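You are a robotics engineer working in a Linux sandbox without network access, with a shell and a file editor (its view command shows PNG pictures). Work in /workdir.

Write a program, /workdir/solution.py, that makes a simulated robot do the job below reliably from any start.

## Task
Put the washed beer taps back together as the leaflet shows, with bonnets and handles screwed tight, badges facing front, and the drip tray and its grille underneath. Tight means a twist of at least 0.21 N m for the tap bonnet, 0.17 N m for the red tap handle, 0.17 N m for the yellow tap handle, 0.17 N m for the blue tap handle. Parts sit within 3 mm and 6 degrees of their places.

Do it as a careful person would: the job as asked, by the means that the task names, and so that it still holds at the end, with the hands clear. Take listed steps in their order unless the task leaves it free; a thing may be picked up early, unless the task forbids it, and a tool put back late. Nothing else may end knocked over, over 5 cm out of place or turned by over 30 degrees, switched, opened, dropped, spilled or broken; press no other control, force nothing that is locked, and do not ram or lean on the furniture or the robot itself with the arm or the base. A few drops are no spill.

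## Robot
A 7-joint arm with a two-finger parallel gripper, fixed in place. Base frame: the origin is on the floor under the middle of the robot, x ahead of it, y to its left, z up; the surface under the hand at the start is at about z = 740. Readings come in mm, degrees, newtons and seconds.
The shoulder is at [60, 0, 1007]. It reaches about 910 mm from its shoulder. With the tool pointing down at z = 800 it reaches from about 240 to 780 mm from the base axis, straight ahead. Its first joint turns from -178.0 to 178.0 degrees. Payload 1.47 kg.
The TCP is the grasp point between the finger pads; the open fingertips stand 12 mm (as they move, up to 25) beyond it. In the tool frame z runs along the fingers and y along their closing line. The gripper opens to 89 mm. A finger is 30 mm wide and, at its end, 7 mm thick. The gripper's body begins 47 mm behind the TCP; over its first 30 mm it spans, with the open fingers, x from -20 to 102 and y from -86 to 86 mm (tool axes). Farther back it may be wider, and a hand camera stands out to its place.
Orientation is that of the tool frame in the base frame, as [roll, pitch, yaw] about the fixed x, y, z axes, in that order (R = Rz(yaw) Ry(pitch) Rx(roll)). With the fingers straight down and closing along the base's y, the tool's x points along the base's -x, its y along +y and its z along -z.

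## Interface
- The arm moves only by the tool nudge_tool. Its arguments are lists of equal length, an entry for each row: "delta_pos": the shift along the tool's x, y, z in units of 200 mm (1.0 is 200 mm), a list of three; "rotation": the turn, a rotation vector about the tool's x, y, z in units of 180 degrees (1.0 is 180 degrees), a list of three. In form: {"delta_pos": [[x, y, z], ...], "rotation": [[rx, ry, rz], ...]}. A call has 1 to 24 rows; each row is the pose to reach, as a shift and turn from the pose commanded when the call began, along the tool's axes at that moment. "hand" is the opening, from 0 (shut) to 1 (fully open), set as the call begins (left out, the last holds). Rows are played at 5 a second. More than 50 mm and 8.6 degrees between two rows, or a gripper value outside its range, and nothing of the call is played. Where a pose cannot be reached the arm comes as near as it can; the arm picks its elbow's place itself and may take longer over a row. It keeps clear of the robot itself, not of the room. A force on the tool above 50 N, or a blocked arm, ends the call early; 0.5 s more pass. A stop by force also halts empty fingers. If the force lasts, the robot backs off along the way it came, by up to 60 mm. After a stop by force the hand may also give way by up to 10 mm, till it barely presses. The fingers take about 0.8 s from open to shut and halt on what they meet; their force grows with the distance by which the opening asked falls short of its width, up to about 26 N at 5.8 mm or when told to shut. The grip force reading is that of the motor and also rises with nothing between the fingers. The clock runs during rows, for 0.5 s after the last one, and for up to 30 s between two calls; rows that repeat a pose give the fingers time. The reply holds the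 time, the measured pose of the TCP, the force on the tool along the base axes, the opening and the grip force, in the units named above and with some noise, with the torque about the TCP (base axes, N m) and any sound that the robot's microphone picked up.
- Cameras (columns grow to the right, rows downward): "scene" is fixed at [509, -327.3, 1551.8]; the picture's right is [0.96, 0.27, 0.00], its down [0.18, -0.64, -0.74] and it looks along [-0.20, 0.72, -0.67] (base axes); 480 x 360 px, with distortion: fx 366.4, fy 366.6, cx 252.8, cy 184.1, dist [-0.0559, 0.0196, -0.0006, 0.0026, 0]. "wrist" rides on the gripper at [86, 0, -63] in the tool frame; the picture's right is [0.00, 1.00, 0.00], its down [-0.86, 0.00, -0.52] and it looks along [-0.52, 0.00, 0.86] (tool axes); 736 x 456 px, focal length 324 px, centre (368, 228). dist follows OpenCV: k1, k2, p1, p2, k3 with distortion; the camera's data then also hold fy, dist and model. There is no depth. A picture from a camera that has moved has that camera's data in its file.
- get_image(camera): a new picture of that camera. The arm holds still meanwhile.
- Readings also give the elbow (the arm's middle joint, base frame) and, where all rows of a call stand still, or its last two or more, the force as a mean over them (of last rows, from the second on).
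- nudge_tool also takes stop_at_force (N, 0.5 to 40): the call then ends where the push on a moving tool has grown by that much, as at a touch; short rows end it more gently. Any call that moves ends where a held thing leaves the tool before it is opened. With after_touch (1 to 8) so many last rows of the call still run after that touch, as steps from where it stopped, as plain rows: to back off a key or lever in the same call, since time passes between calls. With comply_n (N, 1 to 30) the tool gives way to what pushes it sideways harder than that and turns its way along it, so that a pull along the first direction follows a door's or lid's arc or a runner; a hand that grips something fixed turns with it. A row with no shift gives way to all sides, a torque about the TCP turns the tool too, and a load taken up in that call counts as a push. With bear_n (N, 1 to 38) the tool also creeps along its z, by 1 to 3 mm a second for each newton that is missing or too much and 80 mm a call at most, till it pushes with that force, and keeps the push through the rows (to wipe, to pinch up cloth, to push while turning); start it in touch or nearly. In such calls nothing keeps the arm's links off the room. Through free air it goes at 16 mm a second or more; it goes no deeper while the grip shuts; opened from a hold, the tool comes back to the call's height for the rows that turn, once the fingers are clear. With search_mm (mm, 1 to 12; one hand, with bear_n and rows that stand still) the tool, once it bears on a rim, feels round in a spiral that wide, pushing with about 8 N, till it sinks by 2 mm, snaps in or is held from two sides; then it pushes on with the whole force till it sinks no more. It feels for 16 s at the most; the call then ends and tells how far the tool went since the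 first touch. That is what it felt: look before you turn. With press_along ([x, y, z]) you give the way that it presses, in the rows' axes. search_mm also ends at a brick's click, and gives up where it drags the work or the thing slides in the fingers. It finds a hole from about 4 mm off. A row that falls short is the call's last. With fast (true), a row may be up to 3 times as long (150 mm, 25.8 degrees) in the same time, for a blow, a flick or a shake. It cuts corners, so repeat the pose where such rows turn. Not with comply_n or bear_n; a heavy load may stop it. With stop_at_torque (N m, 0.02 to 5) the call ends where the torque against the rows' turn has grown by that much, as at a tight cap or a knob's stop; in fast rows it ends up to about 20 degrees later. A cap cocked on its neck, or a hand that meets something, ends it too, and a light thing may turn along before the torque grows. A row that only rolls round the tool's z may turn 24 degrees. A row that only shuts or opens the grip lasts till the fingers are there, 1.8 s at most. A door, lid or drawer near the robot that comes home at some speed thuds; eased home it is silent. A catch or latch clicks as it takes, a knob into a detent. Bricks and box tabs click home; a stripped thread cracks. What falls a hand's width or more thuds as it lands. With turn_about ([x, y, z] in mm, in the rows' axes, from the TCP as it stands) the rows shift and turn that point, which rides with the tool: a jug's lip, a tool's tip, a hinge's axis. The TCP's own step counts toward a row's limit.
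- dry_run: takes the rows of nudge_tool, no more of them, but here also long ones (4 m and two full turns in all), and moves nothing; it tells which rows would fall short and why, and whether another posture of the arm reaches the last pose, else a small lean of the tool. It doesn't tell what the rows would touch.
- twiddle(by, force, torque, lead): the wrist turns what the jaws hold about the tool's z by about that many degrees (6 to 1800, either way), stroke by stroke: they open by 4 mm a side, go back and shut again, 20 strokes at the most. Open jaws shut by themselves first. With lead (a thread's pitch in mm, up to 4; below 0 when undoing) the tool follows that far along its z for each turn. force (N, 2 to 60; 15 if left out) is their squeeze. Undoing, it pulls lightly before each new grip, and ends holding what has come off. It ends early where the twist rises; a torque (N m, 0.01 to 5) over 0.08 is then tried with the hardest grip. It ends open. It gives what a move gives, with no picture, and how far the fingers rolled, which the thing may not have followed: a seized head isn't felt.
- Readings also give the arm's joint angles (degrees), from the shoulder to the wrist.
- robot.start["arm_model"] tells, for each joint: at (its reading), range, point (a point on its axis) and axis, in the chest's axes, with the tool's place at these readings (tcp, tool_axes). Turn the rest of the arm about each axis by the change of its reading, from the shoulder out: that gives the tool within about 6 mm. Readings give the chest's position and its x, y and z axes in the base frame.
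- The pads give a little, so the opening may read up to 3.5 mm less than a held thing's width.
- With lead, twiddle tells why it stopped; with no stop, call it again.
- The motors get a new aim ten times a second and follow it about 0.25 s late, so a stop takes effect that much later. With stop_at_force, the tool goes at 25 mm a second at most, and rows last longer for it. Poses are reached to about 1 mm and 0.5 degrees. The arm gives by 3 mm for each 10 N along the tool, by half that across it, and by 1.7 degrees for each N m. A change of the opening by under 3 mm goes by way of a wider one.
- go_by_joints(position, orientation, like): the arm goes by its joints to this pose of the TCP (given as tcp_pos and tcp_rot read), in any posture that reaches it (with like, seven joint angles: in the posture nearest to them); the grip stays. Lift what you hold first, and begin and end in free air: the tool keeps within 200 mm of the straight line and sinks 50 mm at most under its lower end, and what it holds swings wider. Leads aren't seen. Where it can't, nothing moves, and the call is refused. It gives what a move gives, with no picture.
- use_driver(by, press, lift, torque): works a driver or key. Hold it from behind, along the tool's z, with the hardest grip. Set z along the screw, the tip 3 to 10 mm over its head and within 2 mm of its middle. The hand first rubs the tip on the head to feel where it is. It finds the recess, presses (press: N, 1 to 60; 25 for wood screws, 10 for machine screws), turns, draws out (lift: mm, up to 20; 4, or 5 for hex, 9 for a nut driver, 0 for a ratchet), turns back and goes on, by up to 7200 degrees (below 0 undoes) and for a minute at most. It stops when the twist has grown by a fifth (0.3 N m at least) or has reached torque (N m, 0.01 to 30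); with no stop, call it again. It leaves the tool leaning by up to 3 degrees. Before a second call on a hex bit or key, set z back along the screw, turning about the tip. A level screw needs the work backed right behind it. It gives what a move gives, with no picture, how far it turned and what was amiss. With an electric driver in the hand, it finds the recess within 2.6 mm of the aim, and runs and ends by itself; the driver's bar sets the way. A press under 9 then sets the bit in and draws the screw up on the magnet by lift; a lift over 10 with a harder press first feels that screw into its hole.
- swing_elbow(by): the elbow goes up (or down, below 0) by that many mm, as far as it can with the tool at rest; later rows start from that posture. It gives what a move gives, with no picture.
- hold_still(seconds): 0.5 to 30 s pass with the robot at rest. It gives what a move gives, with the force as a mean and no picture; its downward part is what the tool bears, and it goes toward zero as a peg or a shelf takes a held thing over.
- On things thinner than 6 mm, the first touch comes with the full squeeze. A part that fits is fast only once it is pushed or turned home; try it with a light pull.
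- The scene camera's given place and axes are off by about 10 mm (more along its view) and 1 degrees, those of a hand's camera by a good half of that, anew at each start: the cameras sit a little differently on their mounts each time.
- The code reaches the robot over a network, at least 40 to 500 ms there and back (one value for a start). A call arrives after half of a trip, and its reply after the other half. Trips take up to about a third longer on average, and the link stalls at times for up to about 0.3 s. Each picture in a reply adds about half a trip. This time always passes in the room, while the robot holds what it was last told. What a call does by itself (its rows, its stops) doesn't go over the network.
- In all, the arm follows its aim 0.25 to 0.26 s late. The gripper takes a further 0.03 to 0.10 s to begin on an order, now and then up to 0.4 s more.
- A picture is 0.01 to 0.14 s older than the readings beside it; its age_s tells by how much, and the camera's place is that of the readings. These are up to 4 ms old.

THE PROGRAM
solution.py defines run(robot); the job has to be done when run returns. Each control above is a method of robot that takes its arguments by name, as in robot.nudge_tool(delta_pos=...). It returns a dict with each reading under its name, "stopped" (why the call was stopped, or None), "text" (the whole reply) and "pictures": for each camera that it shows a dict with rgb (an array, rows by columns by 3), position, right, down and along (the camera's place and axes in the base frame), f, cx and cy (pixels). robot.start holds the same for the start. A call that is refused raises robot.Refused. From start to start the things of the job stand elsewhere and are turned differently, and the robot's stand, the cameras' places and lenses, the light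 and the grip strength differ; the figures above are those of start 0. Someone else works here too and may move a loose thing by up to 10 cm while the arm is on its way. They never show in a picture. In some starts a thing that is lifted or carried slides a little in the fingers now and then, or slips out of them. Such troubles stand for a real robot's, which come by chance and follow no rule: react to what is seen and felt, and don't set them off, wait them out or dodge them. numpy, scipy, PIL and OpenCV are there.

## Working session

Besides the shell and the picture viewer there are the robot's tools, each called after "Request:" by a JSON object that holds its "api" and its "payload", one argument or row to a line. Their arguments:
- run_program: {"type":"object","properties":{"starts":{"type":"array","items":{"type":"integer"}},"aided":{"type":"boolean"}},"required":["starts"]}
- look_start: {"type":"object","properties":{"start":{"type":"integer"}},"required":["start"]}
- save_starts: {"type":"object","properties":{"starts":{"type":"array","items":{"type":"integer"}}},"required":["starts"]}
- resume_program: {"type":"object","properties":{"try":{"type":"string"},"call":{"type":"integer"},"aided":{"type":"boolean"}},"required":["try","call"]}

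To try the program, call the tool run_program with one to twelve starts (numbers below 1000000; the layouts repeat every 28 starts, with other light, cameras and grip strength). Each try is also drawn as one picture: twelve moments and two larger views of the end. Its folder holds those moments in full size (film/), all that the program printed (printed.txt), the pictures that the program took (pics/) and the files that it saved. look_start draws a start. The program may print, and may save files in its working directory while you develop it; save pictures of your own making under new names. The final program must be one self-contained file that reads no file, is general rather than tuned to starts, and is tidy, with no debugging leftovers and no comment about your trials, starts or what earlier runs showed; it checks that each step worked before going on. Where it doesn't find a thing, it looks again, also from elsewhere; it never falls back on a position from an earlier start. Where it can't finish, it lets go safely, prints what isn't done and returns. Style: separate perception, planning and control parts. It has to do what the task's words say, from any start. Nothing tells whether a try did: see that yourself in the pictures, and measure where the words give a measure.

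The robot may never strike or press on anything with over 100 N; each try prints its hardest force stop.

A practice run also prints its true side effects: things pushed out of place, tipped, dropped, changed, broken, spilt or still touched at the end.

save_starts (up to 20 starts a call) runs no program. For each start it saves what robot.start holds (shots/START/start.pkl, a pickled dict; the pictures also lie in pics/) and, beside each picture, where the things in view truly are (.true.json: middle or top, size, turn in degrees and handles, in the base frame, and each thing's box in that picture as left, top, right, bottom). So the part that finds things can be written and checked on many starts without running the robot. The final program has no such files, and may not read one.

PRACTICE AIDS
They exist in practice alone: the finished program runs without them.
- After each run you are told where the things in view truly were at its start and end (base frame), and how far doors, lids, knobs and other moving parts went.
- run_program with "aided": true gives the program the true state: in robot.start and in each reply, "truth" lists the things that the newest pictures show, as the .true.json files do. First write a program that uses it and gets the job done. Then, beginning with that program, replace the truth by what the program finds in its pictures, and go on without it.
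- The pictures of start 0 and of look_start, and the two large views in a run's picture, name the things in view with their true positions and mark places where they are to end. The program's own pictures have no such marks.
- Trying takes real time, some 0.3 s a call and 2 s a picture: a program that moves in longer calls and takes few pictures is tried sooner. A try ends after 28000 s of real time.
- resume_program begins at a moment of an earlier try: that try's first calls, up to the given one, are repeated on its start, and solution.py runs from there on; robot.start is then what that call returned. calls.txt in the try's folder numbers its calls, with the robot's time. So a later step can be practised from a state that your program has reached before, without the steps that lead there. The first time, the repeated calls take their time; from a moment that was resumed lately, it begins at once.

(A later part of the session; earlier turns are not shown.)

Request:
{"api": "run_program", "payload": {
  "starts": [112,113,114,115,116,117,118,119,120,121,122,123],
  "aided": true
}}

```text
start 112: the program ran to its end; ended at 36 s after 24 calls; force stops 0; side effects: none; picture: runs/018_start112/film.png
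truly, at the start (base frame, mm): ball washer middle [440.0, 317.0, 745.0], turned 11.0 degrees; seal ring middle [511.0, 457.0, 744.0], turned -159.0 degrees; brass collar middle [361.0, 174.0, 746.0], turned -163.0 degrees; red badge middle [86.0, 649.0, 785.0], turned -46.0 degrees; ball washer middle [478.0, 433.0, 745.0], turned 169.0 degrees; seal ring middle [341.0, 216.0, 744.0], turned -75.0 degrees; brass collar middle [389.0, 72.0, 746.0], turned -39.0 degrees; yellow badge middle [144.0, 704.0, 785.0], turned -46.0 degrees; ball washer middle [280.0, 197.0, 745.0], turned -133.0 degrees; seal ring middle [462.0, 514.0, 744.0], turned -165.0 degrees; brass collar middle [456.0, 266.0, 746.0], turned 18.0 degrees; blue badge middle [29.0, 594.0, 785.0], turned -46.0 degrees; drip tray middle [186.0, 345.0, 752.0], turned -41.0 degrees; drip grille middle [559.0, 308.0, 751.0], turned -41.0 degrees; tap bonnet middle [387.0, 265.0, 755.0], turned 136.0 degrees; red tap handle middle [182.0, 586.0, 796.0], turned -173.0 degrees
truly, at the end (base frame, mm): ball washer middle [440.0, 317.0, 745.0], turned 11.0 degrees; seal ring middle [511.0, 457.0, 744.0], turned -159.0 degrees; brass collar middle [361.0, 174.0, 746.0], turned -163.0 degrees; red badge middle [86.0, 649.0, 785.0], turned -46.0 degrees; ball washer middle [478.0, 433.0, 745.0], turned 169.0 degrees; seal ring middle [341.0, 216.0, 744.0], turned -75.0 degrees; brass collar middle [389.0, 72.0, 746.0], turned -39.0 degrees; yellow badge middle [144.0, 704.0, 785.0], turned -46.0 degrees; ball washer middle [280.0, 197.0, 745.0], turned -133.0 degrees; seal ring middle [462.0, 514.0, 744.0], turned -165.0 degrees; brass collar middle [456.0, 266.0, 746.0], turned 18.0 degrees; blue badge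 middle [29.0, 594.0, 785.0], turned -46.0 degrees; drip tray middle [186.0, 345.0, 752.0], turned -41.0 degrees; drip grille middle [559.0, 308.0, 751.0], turned -41.0 degrees; tap bonnet middle [387.0, 265.0, 755.0], turned 136.0 degrees; red tap handle middle [182.0, 586.0, 796.0], turned -173.0 degrees
grip 22.7

start 113: the program ran to its end; ended at 37 s after 24 calls; force stops 0; side effects: none; picture: runs/018_start113/film.png
truly, at the start (base frame, mm): ball washer middle [387.0, 207.0, 745.0], turned 84.0 degrees; seal ring middle [405.0, 263.0, 744.0], turned 82.0 degrees; brass collar middle [580.0, 231.0, 746.0], turned 139.0 degrees; red badge middle [171.0, 641.0, 785.0], turned -45.0 degrees; ball washer middle [563.0, 450.0, 745.0], turned 120.0 degrees; seal ring middle [454.0, 184.0, 744.0], turned -59.0 degrees; brass collar middle [522.0, 518.0, 746.0], turned 24.0 degrees; yellow badge middle [228.0, 698.0, 785.0], turned -45.0 degrees; ball washer middle [445.0, 87.0, 745.0], turned 97.0 degrees; seal ring middle [150.0, 500.0, 744.0], turned 168.0 degrees; brass collar middle [647.0, 249.0, 746.0], turned -130.0 degrees; blue badge middle [115.0, 585.0, 785.0], turned -45.0 degrees; drip tray middle [266.0, 351.0, 752.0], turned -51.0 degrees; drip grille middle [664.0, 332.0, 751.0], turned -45.0 degrees; tap bonnet middle [521.0, 337.0, 755.0], turned 147.0 degrees; red tap handle middle [282.0, 641.0, 796.0], turned 134.0 degrees
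truly, at the end (base frame, mm): ball washer middle [387.0, 207.0, 745.0], turned 84.0 degrees; seal ring middle [405.0, 263.0, 744.0], turned 82.0 degrees; brass collar middle [580.0, 231.0, 746.0], turned 139.0 degrees; red badge middle [171.0, 641.0, 785.0], turned -45.0 degrees; ball washer middle [563.0, 450.0, 745.0], turned 120.0 degrees; seal ring middle [454.0, 184.0, 744.0], turned -59.0 degrees; brass collar middle [522.0, 518.0, 746.0], turned 24.0 degrees; yellow badge middle [228.0, 698.0, 785.0], turned -45.0 degrees; ball washer middle [445.0, 87.0, 745.0], turned 97.0 degrees; seal ring middle [150.0, 500.0, 744.0], turned 168.0 degrees; brass collar middle [647.0, 249.0, 746.0], turned -130.0 degrees; blue badge middle [115.0, 585.0, 785.0], turned -45.0 degrees; drip tray middle [266.0, 351.0, 752.0], turned -51.0 degrees; drip grille middle [664.0, 332.0, 751.0], turned -45.0 degrees; tap bonnet middle [521.0, 337.0, 755.0], turned 147.0 degrees; red tap handle middle [282.0, 641.0, 796.0], turned 134.0 degrees
grip 23.1

start 114: the program ran to its end; ended at 44 s after 24 calls; force stops 0; side effects: none; picture: runs/018_start114/film.png
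truly, at the start (base frame, mm): ball washer middle [508.0, 174.0, 745.0], turned -32.0 degrees; seal ring middle [377.0, 207.0, 744.0], turned -54.0 degrees; brass collar middle [500.0, 255.0, 746.0], turned -58.0 degrees; red badge middle [100.0, 602.0, 785.0], turned -49.0 degrees; ball washer middle [238.0, 267.0, 745.0], turned 44.0 degrees; seal ring middle [343.0, 227.0, 744.0], turned -58.0 degrees; brass collar middle [445.0, 179.0, 746.0], turned 108.0 degrees; yellow badge middle [160.0, 655.0, 785.0], turned -49.0 degrees; ball washer middle [358.0, 275.0, 745.0], turned -116.0 degrees; brass collar middle [552.0, 525.0, 746.0], turned -42.0 degrees; blue badge middle [40.0, 550.0, 785.0], turned -49.0 degrees; drip tray middle [245.0, 375.0, 752.0], turned -48.0 degrees; drip grille middle [666.0, 341.0, 751.0], turned -53.0 degrees; tap bonnet middle [471.0, 309.0, 755.0], turned 164.0 degrees; red tap handle middle [244.0, 606.0, 796.0], turned 66.0 degrees; tap bonnet middle [536.0, 348.0, 755.0], turned 137.0 degrees
truly, at the end (base frame, mm): ball washer middle [508.0, 174.0, 745.0], turned -32.0 degrees; seal ring middle [377.0, 207.0, 744.0], turned -54.0 degrees; brass collar middle [500.0, 255.0, 746.0], turned -58.0 degrees; red badge middle [100.0, 602.0, 785.0], turned -49.0 degrees; ball washer middle [238.0, 267.0, 745.0], turned 44.0 degrees; seal ring middle [343.0, 227.0, 744.0], turned -58.0 degrees; brass collar middle [445.0, 179.0, 746.0], turned 108.0 degrees; yellow badge middle [160.0, 655.0, 785.0], turned -49.0 degrees; ball washer middle [358.0, 275.0, 745.0], turned -116.0 degrees; brass collar middle [552.0, 525.0, 746.0], turned -42.0 degrees; blue badge middle [40.0, 550.0, 785.0], turned -49.0 degrees; drip tray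 middle [245.0, 375.0, 752.0], turned -48.0 degrees; drip grille middle [666.0, 341.0, 751.0], turned -53.0 degrees; tap bonnet middle [471.0, 309.0, 755.0], turned 164.0 degrees; red tap handle middle [244.0, 606.0, 796.0], turned 66.0 degrees; tap bonnet middle [536.0, 348.0, 755.0], turned 137.0 degrees
grip 21.0

start 115: the program ran to its end; ended at 34 s after 22 calls; force stops 0; side effects: none; picture: runs/018_start115/film.png
truly, at the start (base frame, mm): ball washer middle [542.0, -84.0, 745.0], turned -173.0 degrees; seal ring middle [474.0, -53.0, 744.0], turned 55.0 degrees; brass collar middle [404.0, -179.0, 746.0], turned -22.0 degrees; red badge middle [556.0, 417.0, 785.0], turned -84.0 degrees; ball washer middle [503.0, -139.0, 745.0], turned 13.0 degrees; seal ring middle [589.0, -307.0, 744.0], turned -68.0 degrees; brass collar middle [511.0, 241.0, 746.0], turned 2.0 degrees; yellow badge middle [636.0, 426.0, 785.0], turned -84.0 degrees; ball washer middle [607.0, -55.0, 745.0], turned -107.0 degrees; seal ring middle [558.0, -233.0, 744.0], turned 132.0 degrees; brass collar middle [425.0, -107.0, 746.0], turned 114.0 degrees; blue badge middle [477.0, 408.0, 785.0], turned -84.0 degrees; drip tray middle [485.0, 98.0, 752.0], turned -103.0 degrees; drip grille middle [752.0, -153.0, 751.0], turned -90.0 degrees; tap bonnet middle [669.0, -30.0, 755.0], turned 92.0 degrees; red tap handle middle [564.0, 319.0, 796.0], turned 92.0 degrees
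truly, at the end (base frame, mm): ball washer middle [542.0, -84.0, 745.0], turned -173.0 degrees; seal ring middle [474.0, -53.0, 744.0], turned 55.0 degrees; brass collar middle [404.0, -179.0, 746.0], turned -22.0 degrees; ball washer middle [503.0, -139.0, 745.0], turned 13.0 degrees; seal ring middle [589.0, -307.0, 744.0], turned -68.0 degrees; brass collar middle [511.0, 241.0, 746.0], turned 2.0 degrees; yellow badge middle [636.0, 426.0, 785.0], turned -84.0 degrees; ball washer middle [607.0, -55.0, 745.0], turned -107.0 degrees; seal ring middle [558.0, -233.0, 744.0], turned 132.0 degrees; brass collar middle [425.0, -107.0, 746.0], turned 114.0 degrees; blue badge middle [477.0, 408.0, 785.0], turned -84.0 degrees; drip tray middle [485.0, 98.0, 752.0], turned -103.0 degrees; drip grille middle [752.0, -153.0, 751.0], turned -90.0 degrees; tap bonnet middle [669.0, -30.0, 755.0], turned 92.0 degrees; red tap handle middle [564.0, 319.0, 796.0], turned 92.0 degrees; tap bonnet middle [671.0, -101.0, 755.0], turned 117.0 degrees
grip 17.9

start 116: the program ran to its end; ended at 44 s after 22 calls; force stops 0; side effects: none; picture: runs/018_start116/film.png
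truly, at the start (base frame, mm): ball washer middle [586.0, 25.0, 745.0], turned -134.0 degrees; seal ring middle [483.0, -241.0, 744.0], turned -79.0 degrees; brass collar middle [393.0, -87.0, 746.0], turned -58.0 degrees; red badge middle [484.0, 431.0, 785.0], turned -85.0 degrees; ball washer middle [620.0, -247.0, 745.0], turned 50.0 degrees; seal ring middle [307.0, -71.0, 744.0], turned 168.0 degrees; brass collar middle [466.0, -5.0, 746.0], turned -122.0 degrees; yellow badge middle [564.0, 438.0, 785.0], turned -85.0 degrees; ball washer middle [413.0, -134.0, 745.0], turned 43.0 degrees; seal ring middle [419.0, -20.0, 744.0], turned 40.0 degrees; brass collar middle [435.0, -223.0, 746.0], turned -151.0 degrees; blue badge middle [405.0, 425.0, 785.0], turned -85.0 degrees; drip tray middle [383.0, 160.0, 752.0], turned -88.0 degrees; drip grille middle [652.0, -103.0, 751.0], turned -90.0 degrees; tap bonnet middle [546.0, -23.0, 755.0], turned 55.0 degrees; red tap handle middle [410.0, 344.0, 796.0], turned 147.0 degrees
truly, at the end (base frame, mm): ball washer middle [586.0, 25.0, 745.0], turned -134.0 degrees; seal ring middle [483.0, -241.0, 744.0], turned -79.0 degrees; brass collar middle [393.0, -87.0, 746.0], turned -58.0 degrees; red badge middle [484.0, 431.0, 785.0], turned -85.0 degrees; ball washer middle [620.0, -247.0, 745.0], turned 50.0 degrees; seal ring middle [307.0, -71.0, 744.0], turned 168.0 degrees; brass collar middle [466.0, -5.0, 746.0], turned -122.0 degrees; yellow badge middle [564.0, 438.0, 785.0], turned -85.0 degrees; ball washer middle [413.0, -134.0, 745.0], turned 43.0 degrees; seal ring middle [419.0, -20.0, 744.0], turned 40.0 degrees; brass collar middle [435.0, -223.0, 746.0], turned -151.0 degrees; blue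 badge middle [405.0, 425.0, 785.0], turned -85.0 degrees; drip tray middle [383.0, 160.0, 752.0], turned -88.0 degrees; drip grille middle [652.0, -103.0, 751.0], turned -90.0 degrees; tap bonnet middle [546.0, -23.0, 755.0], turned 55.0 degrees; red tap handle middle [410.0, 344.0, 796.0], turned 147.0 degrees
grip 22.5

start 117: the program ran to its end; ended at 37 s after 24 calls; force stops 0; side effects: none; picture: runs/018_start117/film.png
truly, at the start (base frame, mm): ball washer middle [592.0, 205.0, 745.0], turned -140.0 degrees; seal ring middle [368.0, 165.0, 744.0], turned 39.0 degrees; brass collar middle [399.0, 322.0, 746.0], turned 54.0 degrees; red badge middle [130.0, 681.0, 785.0], turned -53.0 degrees; ball washer middle [288.0, 213.0, 745.0], turned -23.0 degrees; seal ring middle [486.0, 213.0, 744.0], turned -165.0 degrees; brass collar middle [430.0, 277.0, 746.0], turned 137.0 degrees; yellow badge middle [193.0, 729.0, 785.0], turned -53.0 degrees; ball washer middle [524.0, 133.0, 745.0], turned -168.0 degrees; seal ring middle [454.0, 77.0, 744.0], turned -7.0 degrees; brass collar middle [396.0, 216.0, 746.0], turned 116.0 degrees; blue badge middle [66.0, 632.0, 785.0], turned -53.0 degrees; drip tray middle [262.0, 353.0, 752.0], turned -43.0 degrees; drip grille middle [609.0, 376.0, 751.0], turned -43.0 degrees; tap bonnet middle [465.0, 386.0, 755.0], turned 144.0 degrees; red tap handle middle [216.0, 608.0, 796.0], turned 140.0 degrees
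truly, at the end (base frame, mm): ball washer middle [592.0, 205.0, 745.0], turned -140.0 degrees; seal ring middle [368.0, 165.0, 744.0], turned 39.0 degrees; brass collar middle [399.0, 322.0, 746.0], turned 54.0 degrees; red badge middle [130.0, 681.0, 785.0], turned -53.0 degrees; ball washer middle [288.0, 213.0, 745.0], turned -23.0 degrees; seal ring middle [486.0, 213.0, 744.0], turned -165.0 degrees; brass collar middle [430.0, 277.0, 746.0], turned 137.0 degrees; yellow badge middle [193.0, 729.0, 785.0], turned -53.0 degrees; ball washer middle [524.0, 133.0, 745.0], turned -168.0 degrees; seal ring middle [454.0, 77.0, 744.0], turned -7.0 degrees; brass collar middle [396.0, 216.0, 746.0], turned 116.0 degrees; blue badge middle [66.0, 632.0, 785.0], turned -53.0 degrees; drip tray middle [262.0, 353.0, 752.0], turned -43.0 degrees; drip grille middle [609.0, 376.0, 751.0], turned -43.0 degrees; tap bonnet middle [465.0, 386.0, 755.0], turned 144.0 degrees; red tap handle middle [216.0, 608.0, 796.0], turned 140.0 degrees
grip 18.4

start 118: the program ran to its end; ended at 38 s after 22 calls; force stops 0; side effects: none; picture: runs/018_start118/film.png
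truly, at the start (base frame, mm): ball washer middle [494.0, -290.0, 745.0], turned 172.0 degrees; seal ring middle [423.0, -271.0, 744.0], turned -25.0 degrees; brass collar middle [652.0, -354.0, 746.0], turned 40.0 degrees; red badge middle [615.0, 344.0, 785.0], turned -92.0 degrees; ball washer middle [454.0, -133.0, 745.0], turned 118.0 degrees; seal ring middle [562.0, -196.0, 744.0], turned 41.0 degrees; brass collar middle [516.0, -128.0, 746.0], turned 123.0 degrees; yellow badge middle [695.0, 341.0, 785.0], turned -92.0 degrees; ball washer middle [697.0, -83.0, 745.0], turned 157.0 degrees; seal ring middle [810.0, -28.0, 744.0], turned -107.0 degrees; brass collar middle [477.0, -245.0, 746.0], turned -154.0 degrees; blue badge middle [535.0, 347.0, 785.0], turned -92.0 degrees; drip tray middle [486.0, 33.0, 752.0], turned -89.0 degrees; drip grille middle [753.0, -233.0, 751.0], turned -105.0 degrees; tap bonnet middle [568.0, -82.0, 755.0], turned 58.0 degrees; red tap handle middle [546.0, 230.0, 796.0], turned 87.0 degrees
truly, at the end (base frame, mm): ball washer middle [494.0, -290.0, 745.0], turned 172.0 degrees; seal ring middle [423.0, -271.0, 744.0], turned -25.0 degrees; brass collar middle [652.0, -354.0, 746.0], turned 40.0 degrees; red badge middle [615.0, 344.0, 785.0], turned -92.0 degrees; ball washer middle [454.0, -133.0, 745.0], turned 118.0 degrees; seal ring middle [562.0, -196.0, 744.0], turned 41.0 degrees; brass collar middle [516.0, -128.0, 746.0], turned 123.0 degrees; yellow badge middle [695.0, 341.0, 785.0], turned -92.0 degrees; ball washer middle [697.0, -83.0, 745.0], turned 157.0 degrees; seal ring middle [810.0, -28.0, 744.0], turned -107.0 degrees; brass collar middle [477.0, -245.0, 746.0], turned -154.0 degrees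; blue badge middle [535.0, 347.0, 785.0], turned -92.0 degrees; drip tray middle [486.0, 33.0, 752.0], turned -89.0 degrees; drip grille middle [753.0, -233.0, 751.0], turned -105.0 degrees; tap bonnet middle [568.0, -82.0, 755.0], turned 58.0 degrees; red tap handle middle [546.0, 230.0, 796.0], turned 87.0 degrees
grip 20.4

start 119: the program ran to its end; ended at 39 s after 22 calls; force stops 0; side effects: none; picture: runs/018_start119/film.png
truly, at the start (base frame, mm): ball washer middle [373.0, -469.0, 745.0], turned 131.0 degrees; seal ring middle [140.0, -474.0, 744.0], turned 34.0 degrees; brass collar middle [238.0, -569.0, 746.0], turned -113.0 degrees; red badge middle [671.0, -102.0, 785.0], turned -137.0 degrees; ball washer middle [334.0, -485.0, 745.0], turned 94.0 degrees; seal ring middle [196.0, -520.0, 744.0], turned -116.0 degrees; brass collar middle [232.0, -426.0, 746.0], turned 124.0 degrees; yellow badge middle [726.0, -160.0, 785.0], turned -137.0 degrees; ball washer middle [371.0, -569.0, 745.0], turned 63.0 degrees; seal ring middle [222.0, -627.0, 744.0], turned -65.0 degrees; brass collar middle [342.0, -734.0, 746.0], turned -35.0 degrees; blue badge middle [616.0, -43.0, 785.0], turned -137.0 degrees; drip tray middle [374.0, -298.0, 752.0], turned -130.0 degrees; drip grille middle [440.0, -624.0, 751.0], turned -136.0 degrees; tap bonnet middle [411.0, -516.0, 755.0], turned -38.0 degrees; red tap handle middle [632.0, -246.0, 796.0], turned 13.0 degrees
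truly, at the end (base frame, mm): ball washer middle [373.0, -469.0, 745.0], turned 131.0 degrees; seal ring middle [140.0, -474.0, 744.0], turned 34.0 degrees; brass collar middle [238.0, -569.0, 746.0], turned -113.0 degrees; red badge middle [671.0, -102.0, 785.0], turned -137.0 degrees; ball washer middle [334.0, -485.0, 745.0], turned 94.0 degrees; seal ring middle [196.0, -520.0, 744.0], turned -116.0 degrees; brass collar middle [232.0, -426.0, 746.0], turned 124.0 degrees; yellow badge middle [726.0, -160.0, 785.0], turned -137.0 degrees; ball washer middle [371.0, -569.0, 745.0], turned 63.0 degrees; seal ring middle [222.0, -627.0, 744.0], turned -65.0 degrees; brass collar middle [342.0, -734.0, 746.0], turned -35.0 degrees; blue badge middle [616.0, -43.0, 785.0], turned -137.0 degrees; drip tray middle [374.0, -298.0, 752.0], turned -130.0 degrees; drip grille middle [440.0, -624.0, 751.0], turned -136.0 degrees; tap bonnet middle [411.0, -516.0, 755.0], turned -38.0 degrees; red tap handle middle [632.0, -246.0, 796.0], turned 13.0 degrees
grip 17.9

start 120: the program ran to its end; ended at 40 s after 24 calls; force stops 0; side effects: none; picture: runs/018_start120/film.png
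truly, at the start (base frame, mm): ball washer middle [669.0, 205.0, 745.0], turned 62.0 degrees; seal ring middle [432.0, 329.0, 744.0], turned 47.0 degrees; brass collar middle [517.0, 232.0, 746.0], turned -129.0 degrees; red badge middle [136.0, 638.0, 785.0], turned -33.0 degrees; ball washer middle [384.0, 332.0, 745.0], turned 37.0 degrees; seal ring middle [634.0, 266.0, 744.0], turned -31.0 degrees; brass collar middle [476.0, 177.0, 746.0], turned -77.0 degrees; yellow badge middle [180.0, 705.0, 785.0], turned -33.0 degrees; ball washer middle [547.0, 258.0, 745.0], turned -147.0 degrees; seal ring middle [602.0, 108.0, 744.0], turned 132.0 degrees; brass collar middle [594.0, 218.0, 746.0], turned 36.0 degrees; blue badge middle [92.0, 571.0, 785.0], turned -33.0 degrees; drip tray middle [269.0, 431.0, 752.0], turned -36.0 degrees; drip grille middle [700.0, 365.0, 751.0], turned -49.0 degrees; tap bonnet middle [513.0, 374.0, 755.0], turned 107.0 degrees; red tap handle middle [335.0, 680.0, 796.0], turned 126.0 degrees
truly, at the end (base frame, mm): seal ring middle [432.0, 329.0, 744.0], turned 47.0 degrees; red badge middle [136.0, 638.0, 785.0], turned -33.0 degrees; ball washer middle [384.0, 332.0, 745.0], turned 37.0 degrees; yellow badge middle [180.0, 705.0, 785.0], turned -33.0 degrees; ball washer middle [547.0, 258.0, 745.0], turned -147.0 degrees; blue badge middle [92.0, 571.0, 785.0], turned -33.0 degrees; drip tray middle [269.0, 431.0, 752.0], turned -36.0 degrees; drip grille middle [700.0, 365.0, 751.0], turned -49.0 degrees; tap bonnet middle [513.0, 374.0, 755.0], turned 107.0 degrees; red tap handle middle [335.0, 680.0, 796.0], turned 126.0 degrees; tap bonnet middle [562.0, 344.0, 755.0], turned 151.0 degrees; yellow tap handle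 middle [396.0, 724.0, 796.0], turned 126.0 degrees; tap bonnet middle [600.0, 301.0, 755.0], turned 28.0 degrees; blue tap handle middle [272.0, 656.0, 796.0], turned -148.0 degrees; beer tap leaflet middle [745.0, 594.0, 873.0], turned -41.0 degrees; new cartridge middle [647.0, 60.0, 790.0], turned 135.0 degrees
grip 21.4

start 121: the program ran to its end; ended at 34 s after 22 calls; force stops 0; side effects: none; picture: runs/018_start121/film.png
truly, at the start (base frame, mm): ball washer middle [603.0, -153.0, 745.0], turned 63.0 degrees; seal ring middle [473.0, -233.0, 744.0], turned 18.0 degrees; brass collar middle [544.0, -201.0, 746.0], turned 69.0 degrees; red badge middle [575.0, 326.0, 785.0], turned -88.0 degrees; ball washer middle [700.0, -400.0, 745.0], turned 71.0 degrees; seal ring middle [509.0, -281.0, 744.0], turned 148.0 degrees; brass collar middle [479.0, -358.0, 746.0], turned 40.0 degrees; yellow badge middle [655.0, 329.0, 785.0], turned -88.0 degrees; ball washer middle [478.0, -173.0, 745.0], turned -135.0 degrees; seal ring middle [560.0, -150.0, 744.0], turned -78.0 degrees; brass collar middle [545.0, -367.0, 746.0], turned 95.0 degrees; blue badge middle [495.0, 323.0, 785.0], turned -88.0 degrees; drip tray middle [459.0, -28.0, 752.0], turned -92.0 degrees; drip grille middle [786.0, -231.0, 751.0], turned -94.0 degrees; tap bonnet middle [666.0, -165.0, 755.0], turned 67.0 degrees; red tap handle middle [527.0, 192.0, 796.0], turned 129.0 degrees
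truly, at the end (base frame, mm): ball washer middle [603.0, -153.0, 745.0], turned 63.0 degrees; seal ring middle [473.0, -233.0, 744.0], turned 18.0 degrees; brass collar middle [544.0, -201.0, 746.0], turned 69.0 degrees; red badge middle [575.0, 326.0, 785.0], turned -88.0 degrees; ball washer middle [700.0, -400.0, 745.0], turned 71.0 degrees; seal ring middle [509.0, -281.0, 744.0], turned 148.0 degrees; brass collar middle [479.0, -358.0, 746.0], turned 40.0 degrees; yellow badge middle [655.0, 329.0, 785.0], turned -88.0 degrees; ball washer middle [478.0, -173.0, 745.0], turned -135.0 degrees; seal ring middle [560.0, -150.0, 744.0], turned -78.0 degrees; brass collar middle [545.0, -367.0, 746.0], turned 95.0 degrees; blue badge middle [495.0, 323.0, 785.0], turned -88.0 degrees; drip tray middle [459.0, -28.0, 752.0], turned -92.0 degrees; drip grille middle [786.0, -231.0, 751.0], turned -94.0 degrees; tap bonnet middle [666.0, -165.0, 755.0], turned 67.0 degrees; red tap handle middle [527.0, 192.0, 796.0], turned 129.0 degrees
grip 16.2

start 122: the program ran to its end; ended at 39 s after 24 calls; force stops 0; side effects: none; picture: runs/018_start122/film.png
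truly, at the start (base frame, mm): ball washer middle [336.0, 178.0, 745.0], turned -16.0 degrees; seal ring middle [422.0, 118.0, 744.0], turned 65.0 degrees; brass collar middle [252.0, 235.0, 746.0], turned 5.0 degrees; red badge middle [118.0, 681.0, 785.0], turned -44.0 degrees; ball washer middle [373.0, 92.0, 745.0], turned 90.0 degrees; seal ring middle [518.0, 115.0, 744.0], turned 177.0 degrees; brass collar middle [487.0, 72.0, 746.0], turned -22.0 degrees; yellow badge middle [173.0, 738.0, 785.0], turned -44.0 degrees; ball washer middle [525.0, 202.0, 745.0], turned -146.0 degrees; seal ring middle [59.0, 367.0, 744.0], turned 165.0 degrees; brass collar middle [399.0, 252.0, 746.0], turned -41.0 degrees; blue badge middle [62.0, 623.0, 785.0], turned -44.0 degrees; drip tray middle [179.0, 374.0, 752.0], turned -45.0 degrees; drip grille middle [587.0, 314.0, 751.0], turned -54.0 degrees; tap bonnet middle [419.0, 314.0, 755.0], turned -98.0 degrees; red tap handle middle [96.0, 513.0, 796.0], turned 130.0 degrees
truly, at the end (base frame, mm): ball washer middle [336.0, 178.0, 745.0], turned -16.0 degrees; seal ring middle [422.0, 118.0, 744.0], turned 65.0 degrees; brass collar middle [252.0, 235.0, 746.0], turned 5.0 degrees; red badge middle [118.0, 681.0, 785.0], turned -44.0 degrees; ball washer middle [373.0, 92.0, 745.0], turned 90.0 degrees; seal ring middle [518.0, 115.0, 744.0], turned 177.0 degrees; brass collar middle [487.0, 72.0, 746.0], turned -22.0 degrees; yellow badge middle [173.0, 738.0, 785.0], turned -44.0 degrees; ball washer middle [525.0, 202.0, 745.0], turned -146.0 degrees; seal ring middle [59.0, 367.0, 744.0], turned 165.0 degrees; brass collar middle [399.0, 252.0, 746.0], turned -41.0 degrees; blue badge middle [62.0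, 623.0, 785.0], turned -44.0 degrees; drip tray middle [179.0, 374.0, 752.0], turned -45.0 degrees; drip grille middle [587.0, 314.0, 751.0], turned -54.0 degrees; tap bonnet middle [419.0, 314.0, 755.0], turned -98.0 degrees; red tap handle middle [96.0, 513.0, 796.0], turned 130.0 degrees
grip 20.3

start 123: the program ran to its end; ended at 41 s after 22 calls; force stops 0; side effects: none; picture: runs/018_start123/film.png
truly, at the start (base frame, mm): ball washer middle [257.0, -571.0, 745.0], turned 89.0 degrees; seal ring middle [266.0, -345.0, 744.0], turned 176.0 degrees; brass collar middle [401.0, -479.0, 746.0], turned -67.0 degrees; red badge middle [703.0, -113.0, 785.0], turned -135.0 degrees; ball washer middle [356.0, -486.0, 745.0], turned 139.0 degrees; seal ring middle [144.0, -527.0, 744.0], turned 111.0 degrees; brass collar middle [163.0, -444.0, 746.0], turned -32.0 degrees; yellow badge middle [760.0, -169.0, 785.0], turned -135.0 degrees; ball washer middle [285.0, -497.0, 745.0], turned -91.0 degrees; seal ring middle [266.0, -423.0, 744.0], turned -46.0 degrees; brass collar middle [174.0, -577.0, 746.0], turned -38.0 degrees; blue badge middle [646.0, -56.0, 785.0], turned -135.0 degrees; drip tray middle [411.0, -281.0, 752.0], turned -122.0 degrees; drip grille middle [451.0, -633.0, 751.0], turned -132.0 degrees; tap bonnet middle [435.0, -519.0, 755.0], turned 57.0 degrees; red tap handle middle [605.0, -219.0, 796.0], turned 158.0 degrees
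truly, at the end (base frame, mm): ball washer middle [257.0, -571.0, 745.0], turned 89.0 degrees; seal ring middle [266.0, -345.0, 744.0], turned 176.0 degrees; brass collar middle [401.0, -479.0, 746.0], turned -67.0 degrees; red badge middle [703.0, -113.0, 785.0], turned -135.0 degrees; ball washer middle [356.0, -486.0, 745.0], turned 139.0 degrees; seal ring middle [144.0, -527.0, 744.0], turned 111.0 degrees; brass collar middle [163.0, -444.0, 746.0], turned -32.0 degrees; yellow badge middle [760.0, -169.0, 785.0], turned -135.0 degrees; ball washer middle [285.0, -497.0, 745.0], turned -91.0 degrees; seal ring middle [266.0, -423.0, 744.0], turned -46.0 degrees; brass collar middle [174.0, -577.0, 746.0], turned -38.0 degrees; blue badge middle [646.0, -56.0, 785.0], turned -135.0 degrees; drip tray middle [411.0, -281.0, 752.0], turned -122.0 degrees; drip grille middle [451.0, -633.0, 751.0], turned -132.0 degrees; tap bonnet middle [435.0, -519.0, 755.0], turned 57.0 degrees; red tap handle middle [605.0, -219.0, 796.0], turned 158.0 degrees
grip 22.3
```

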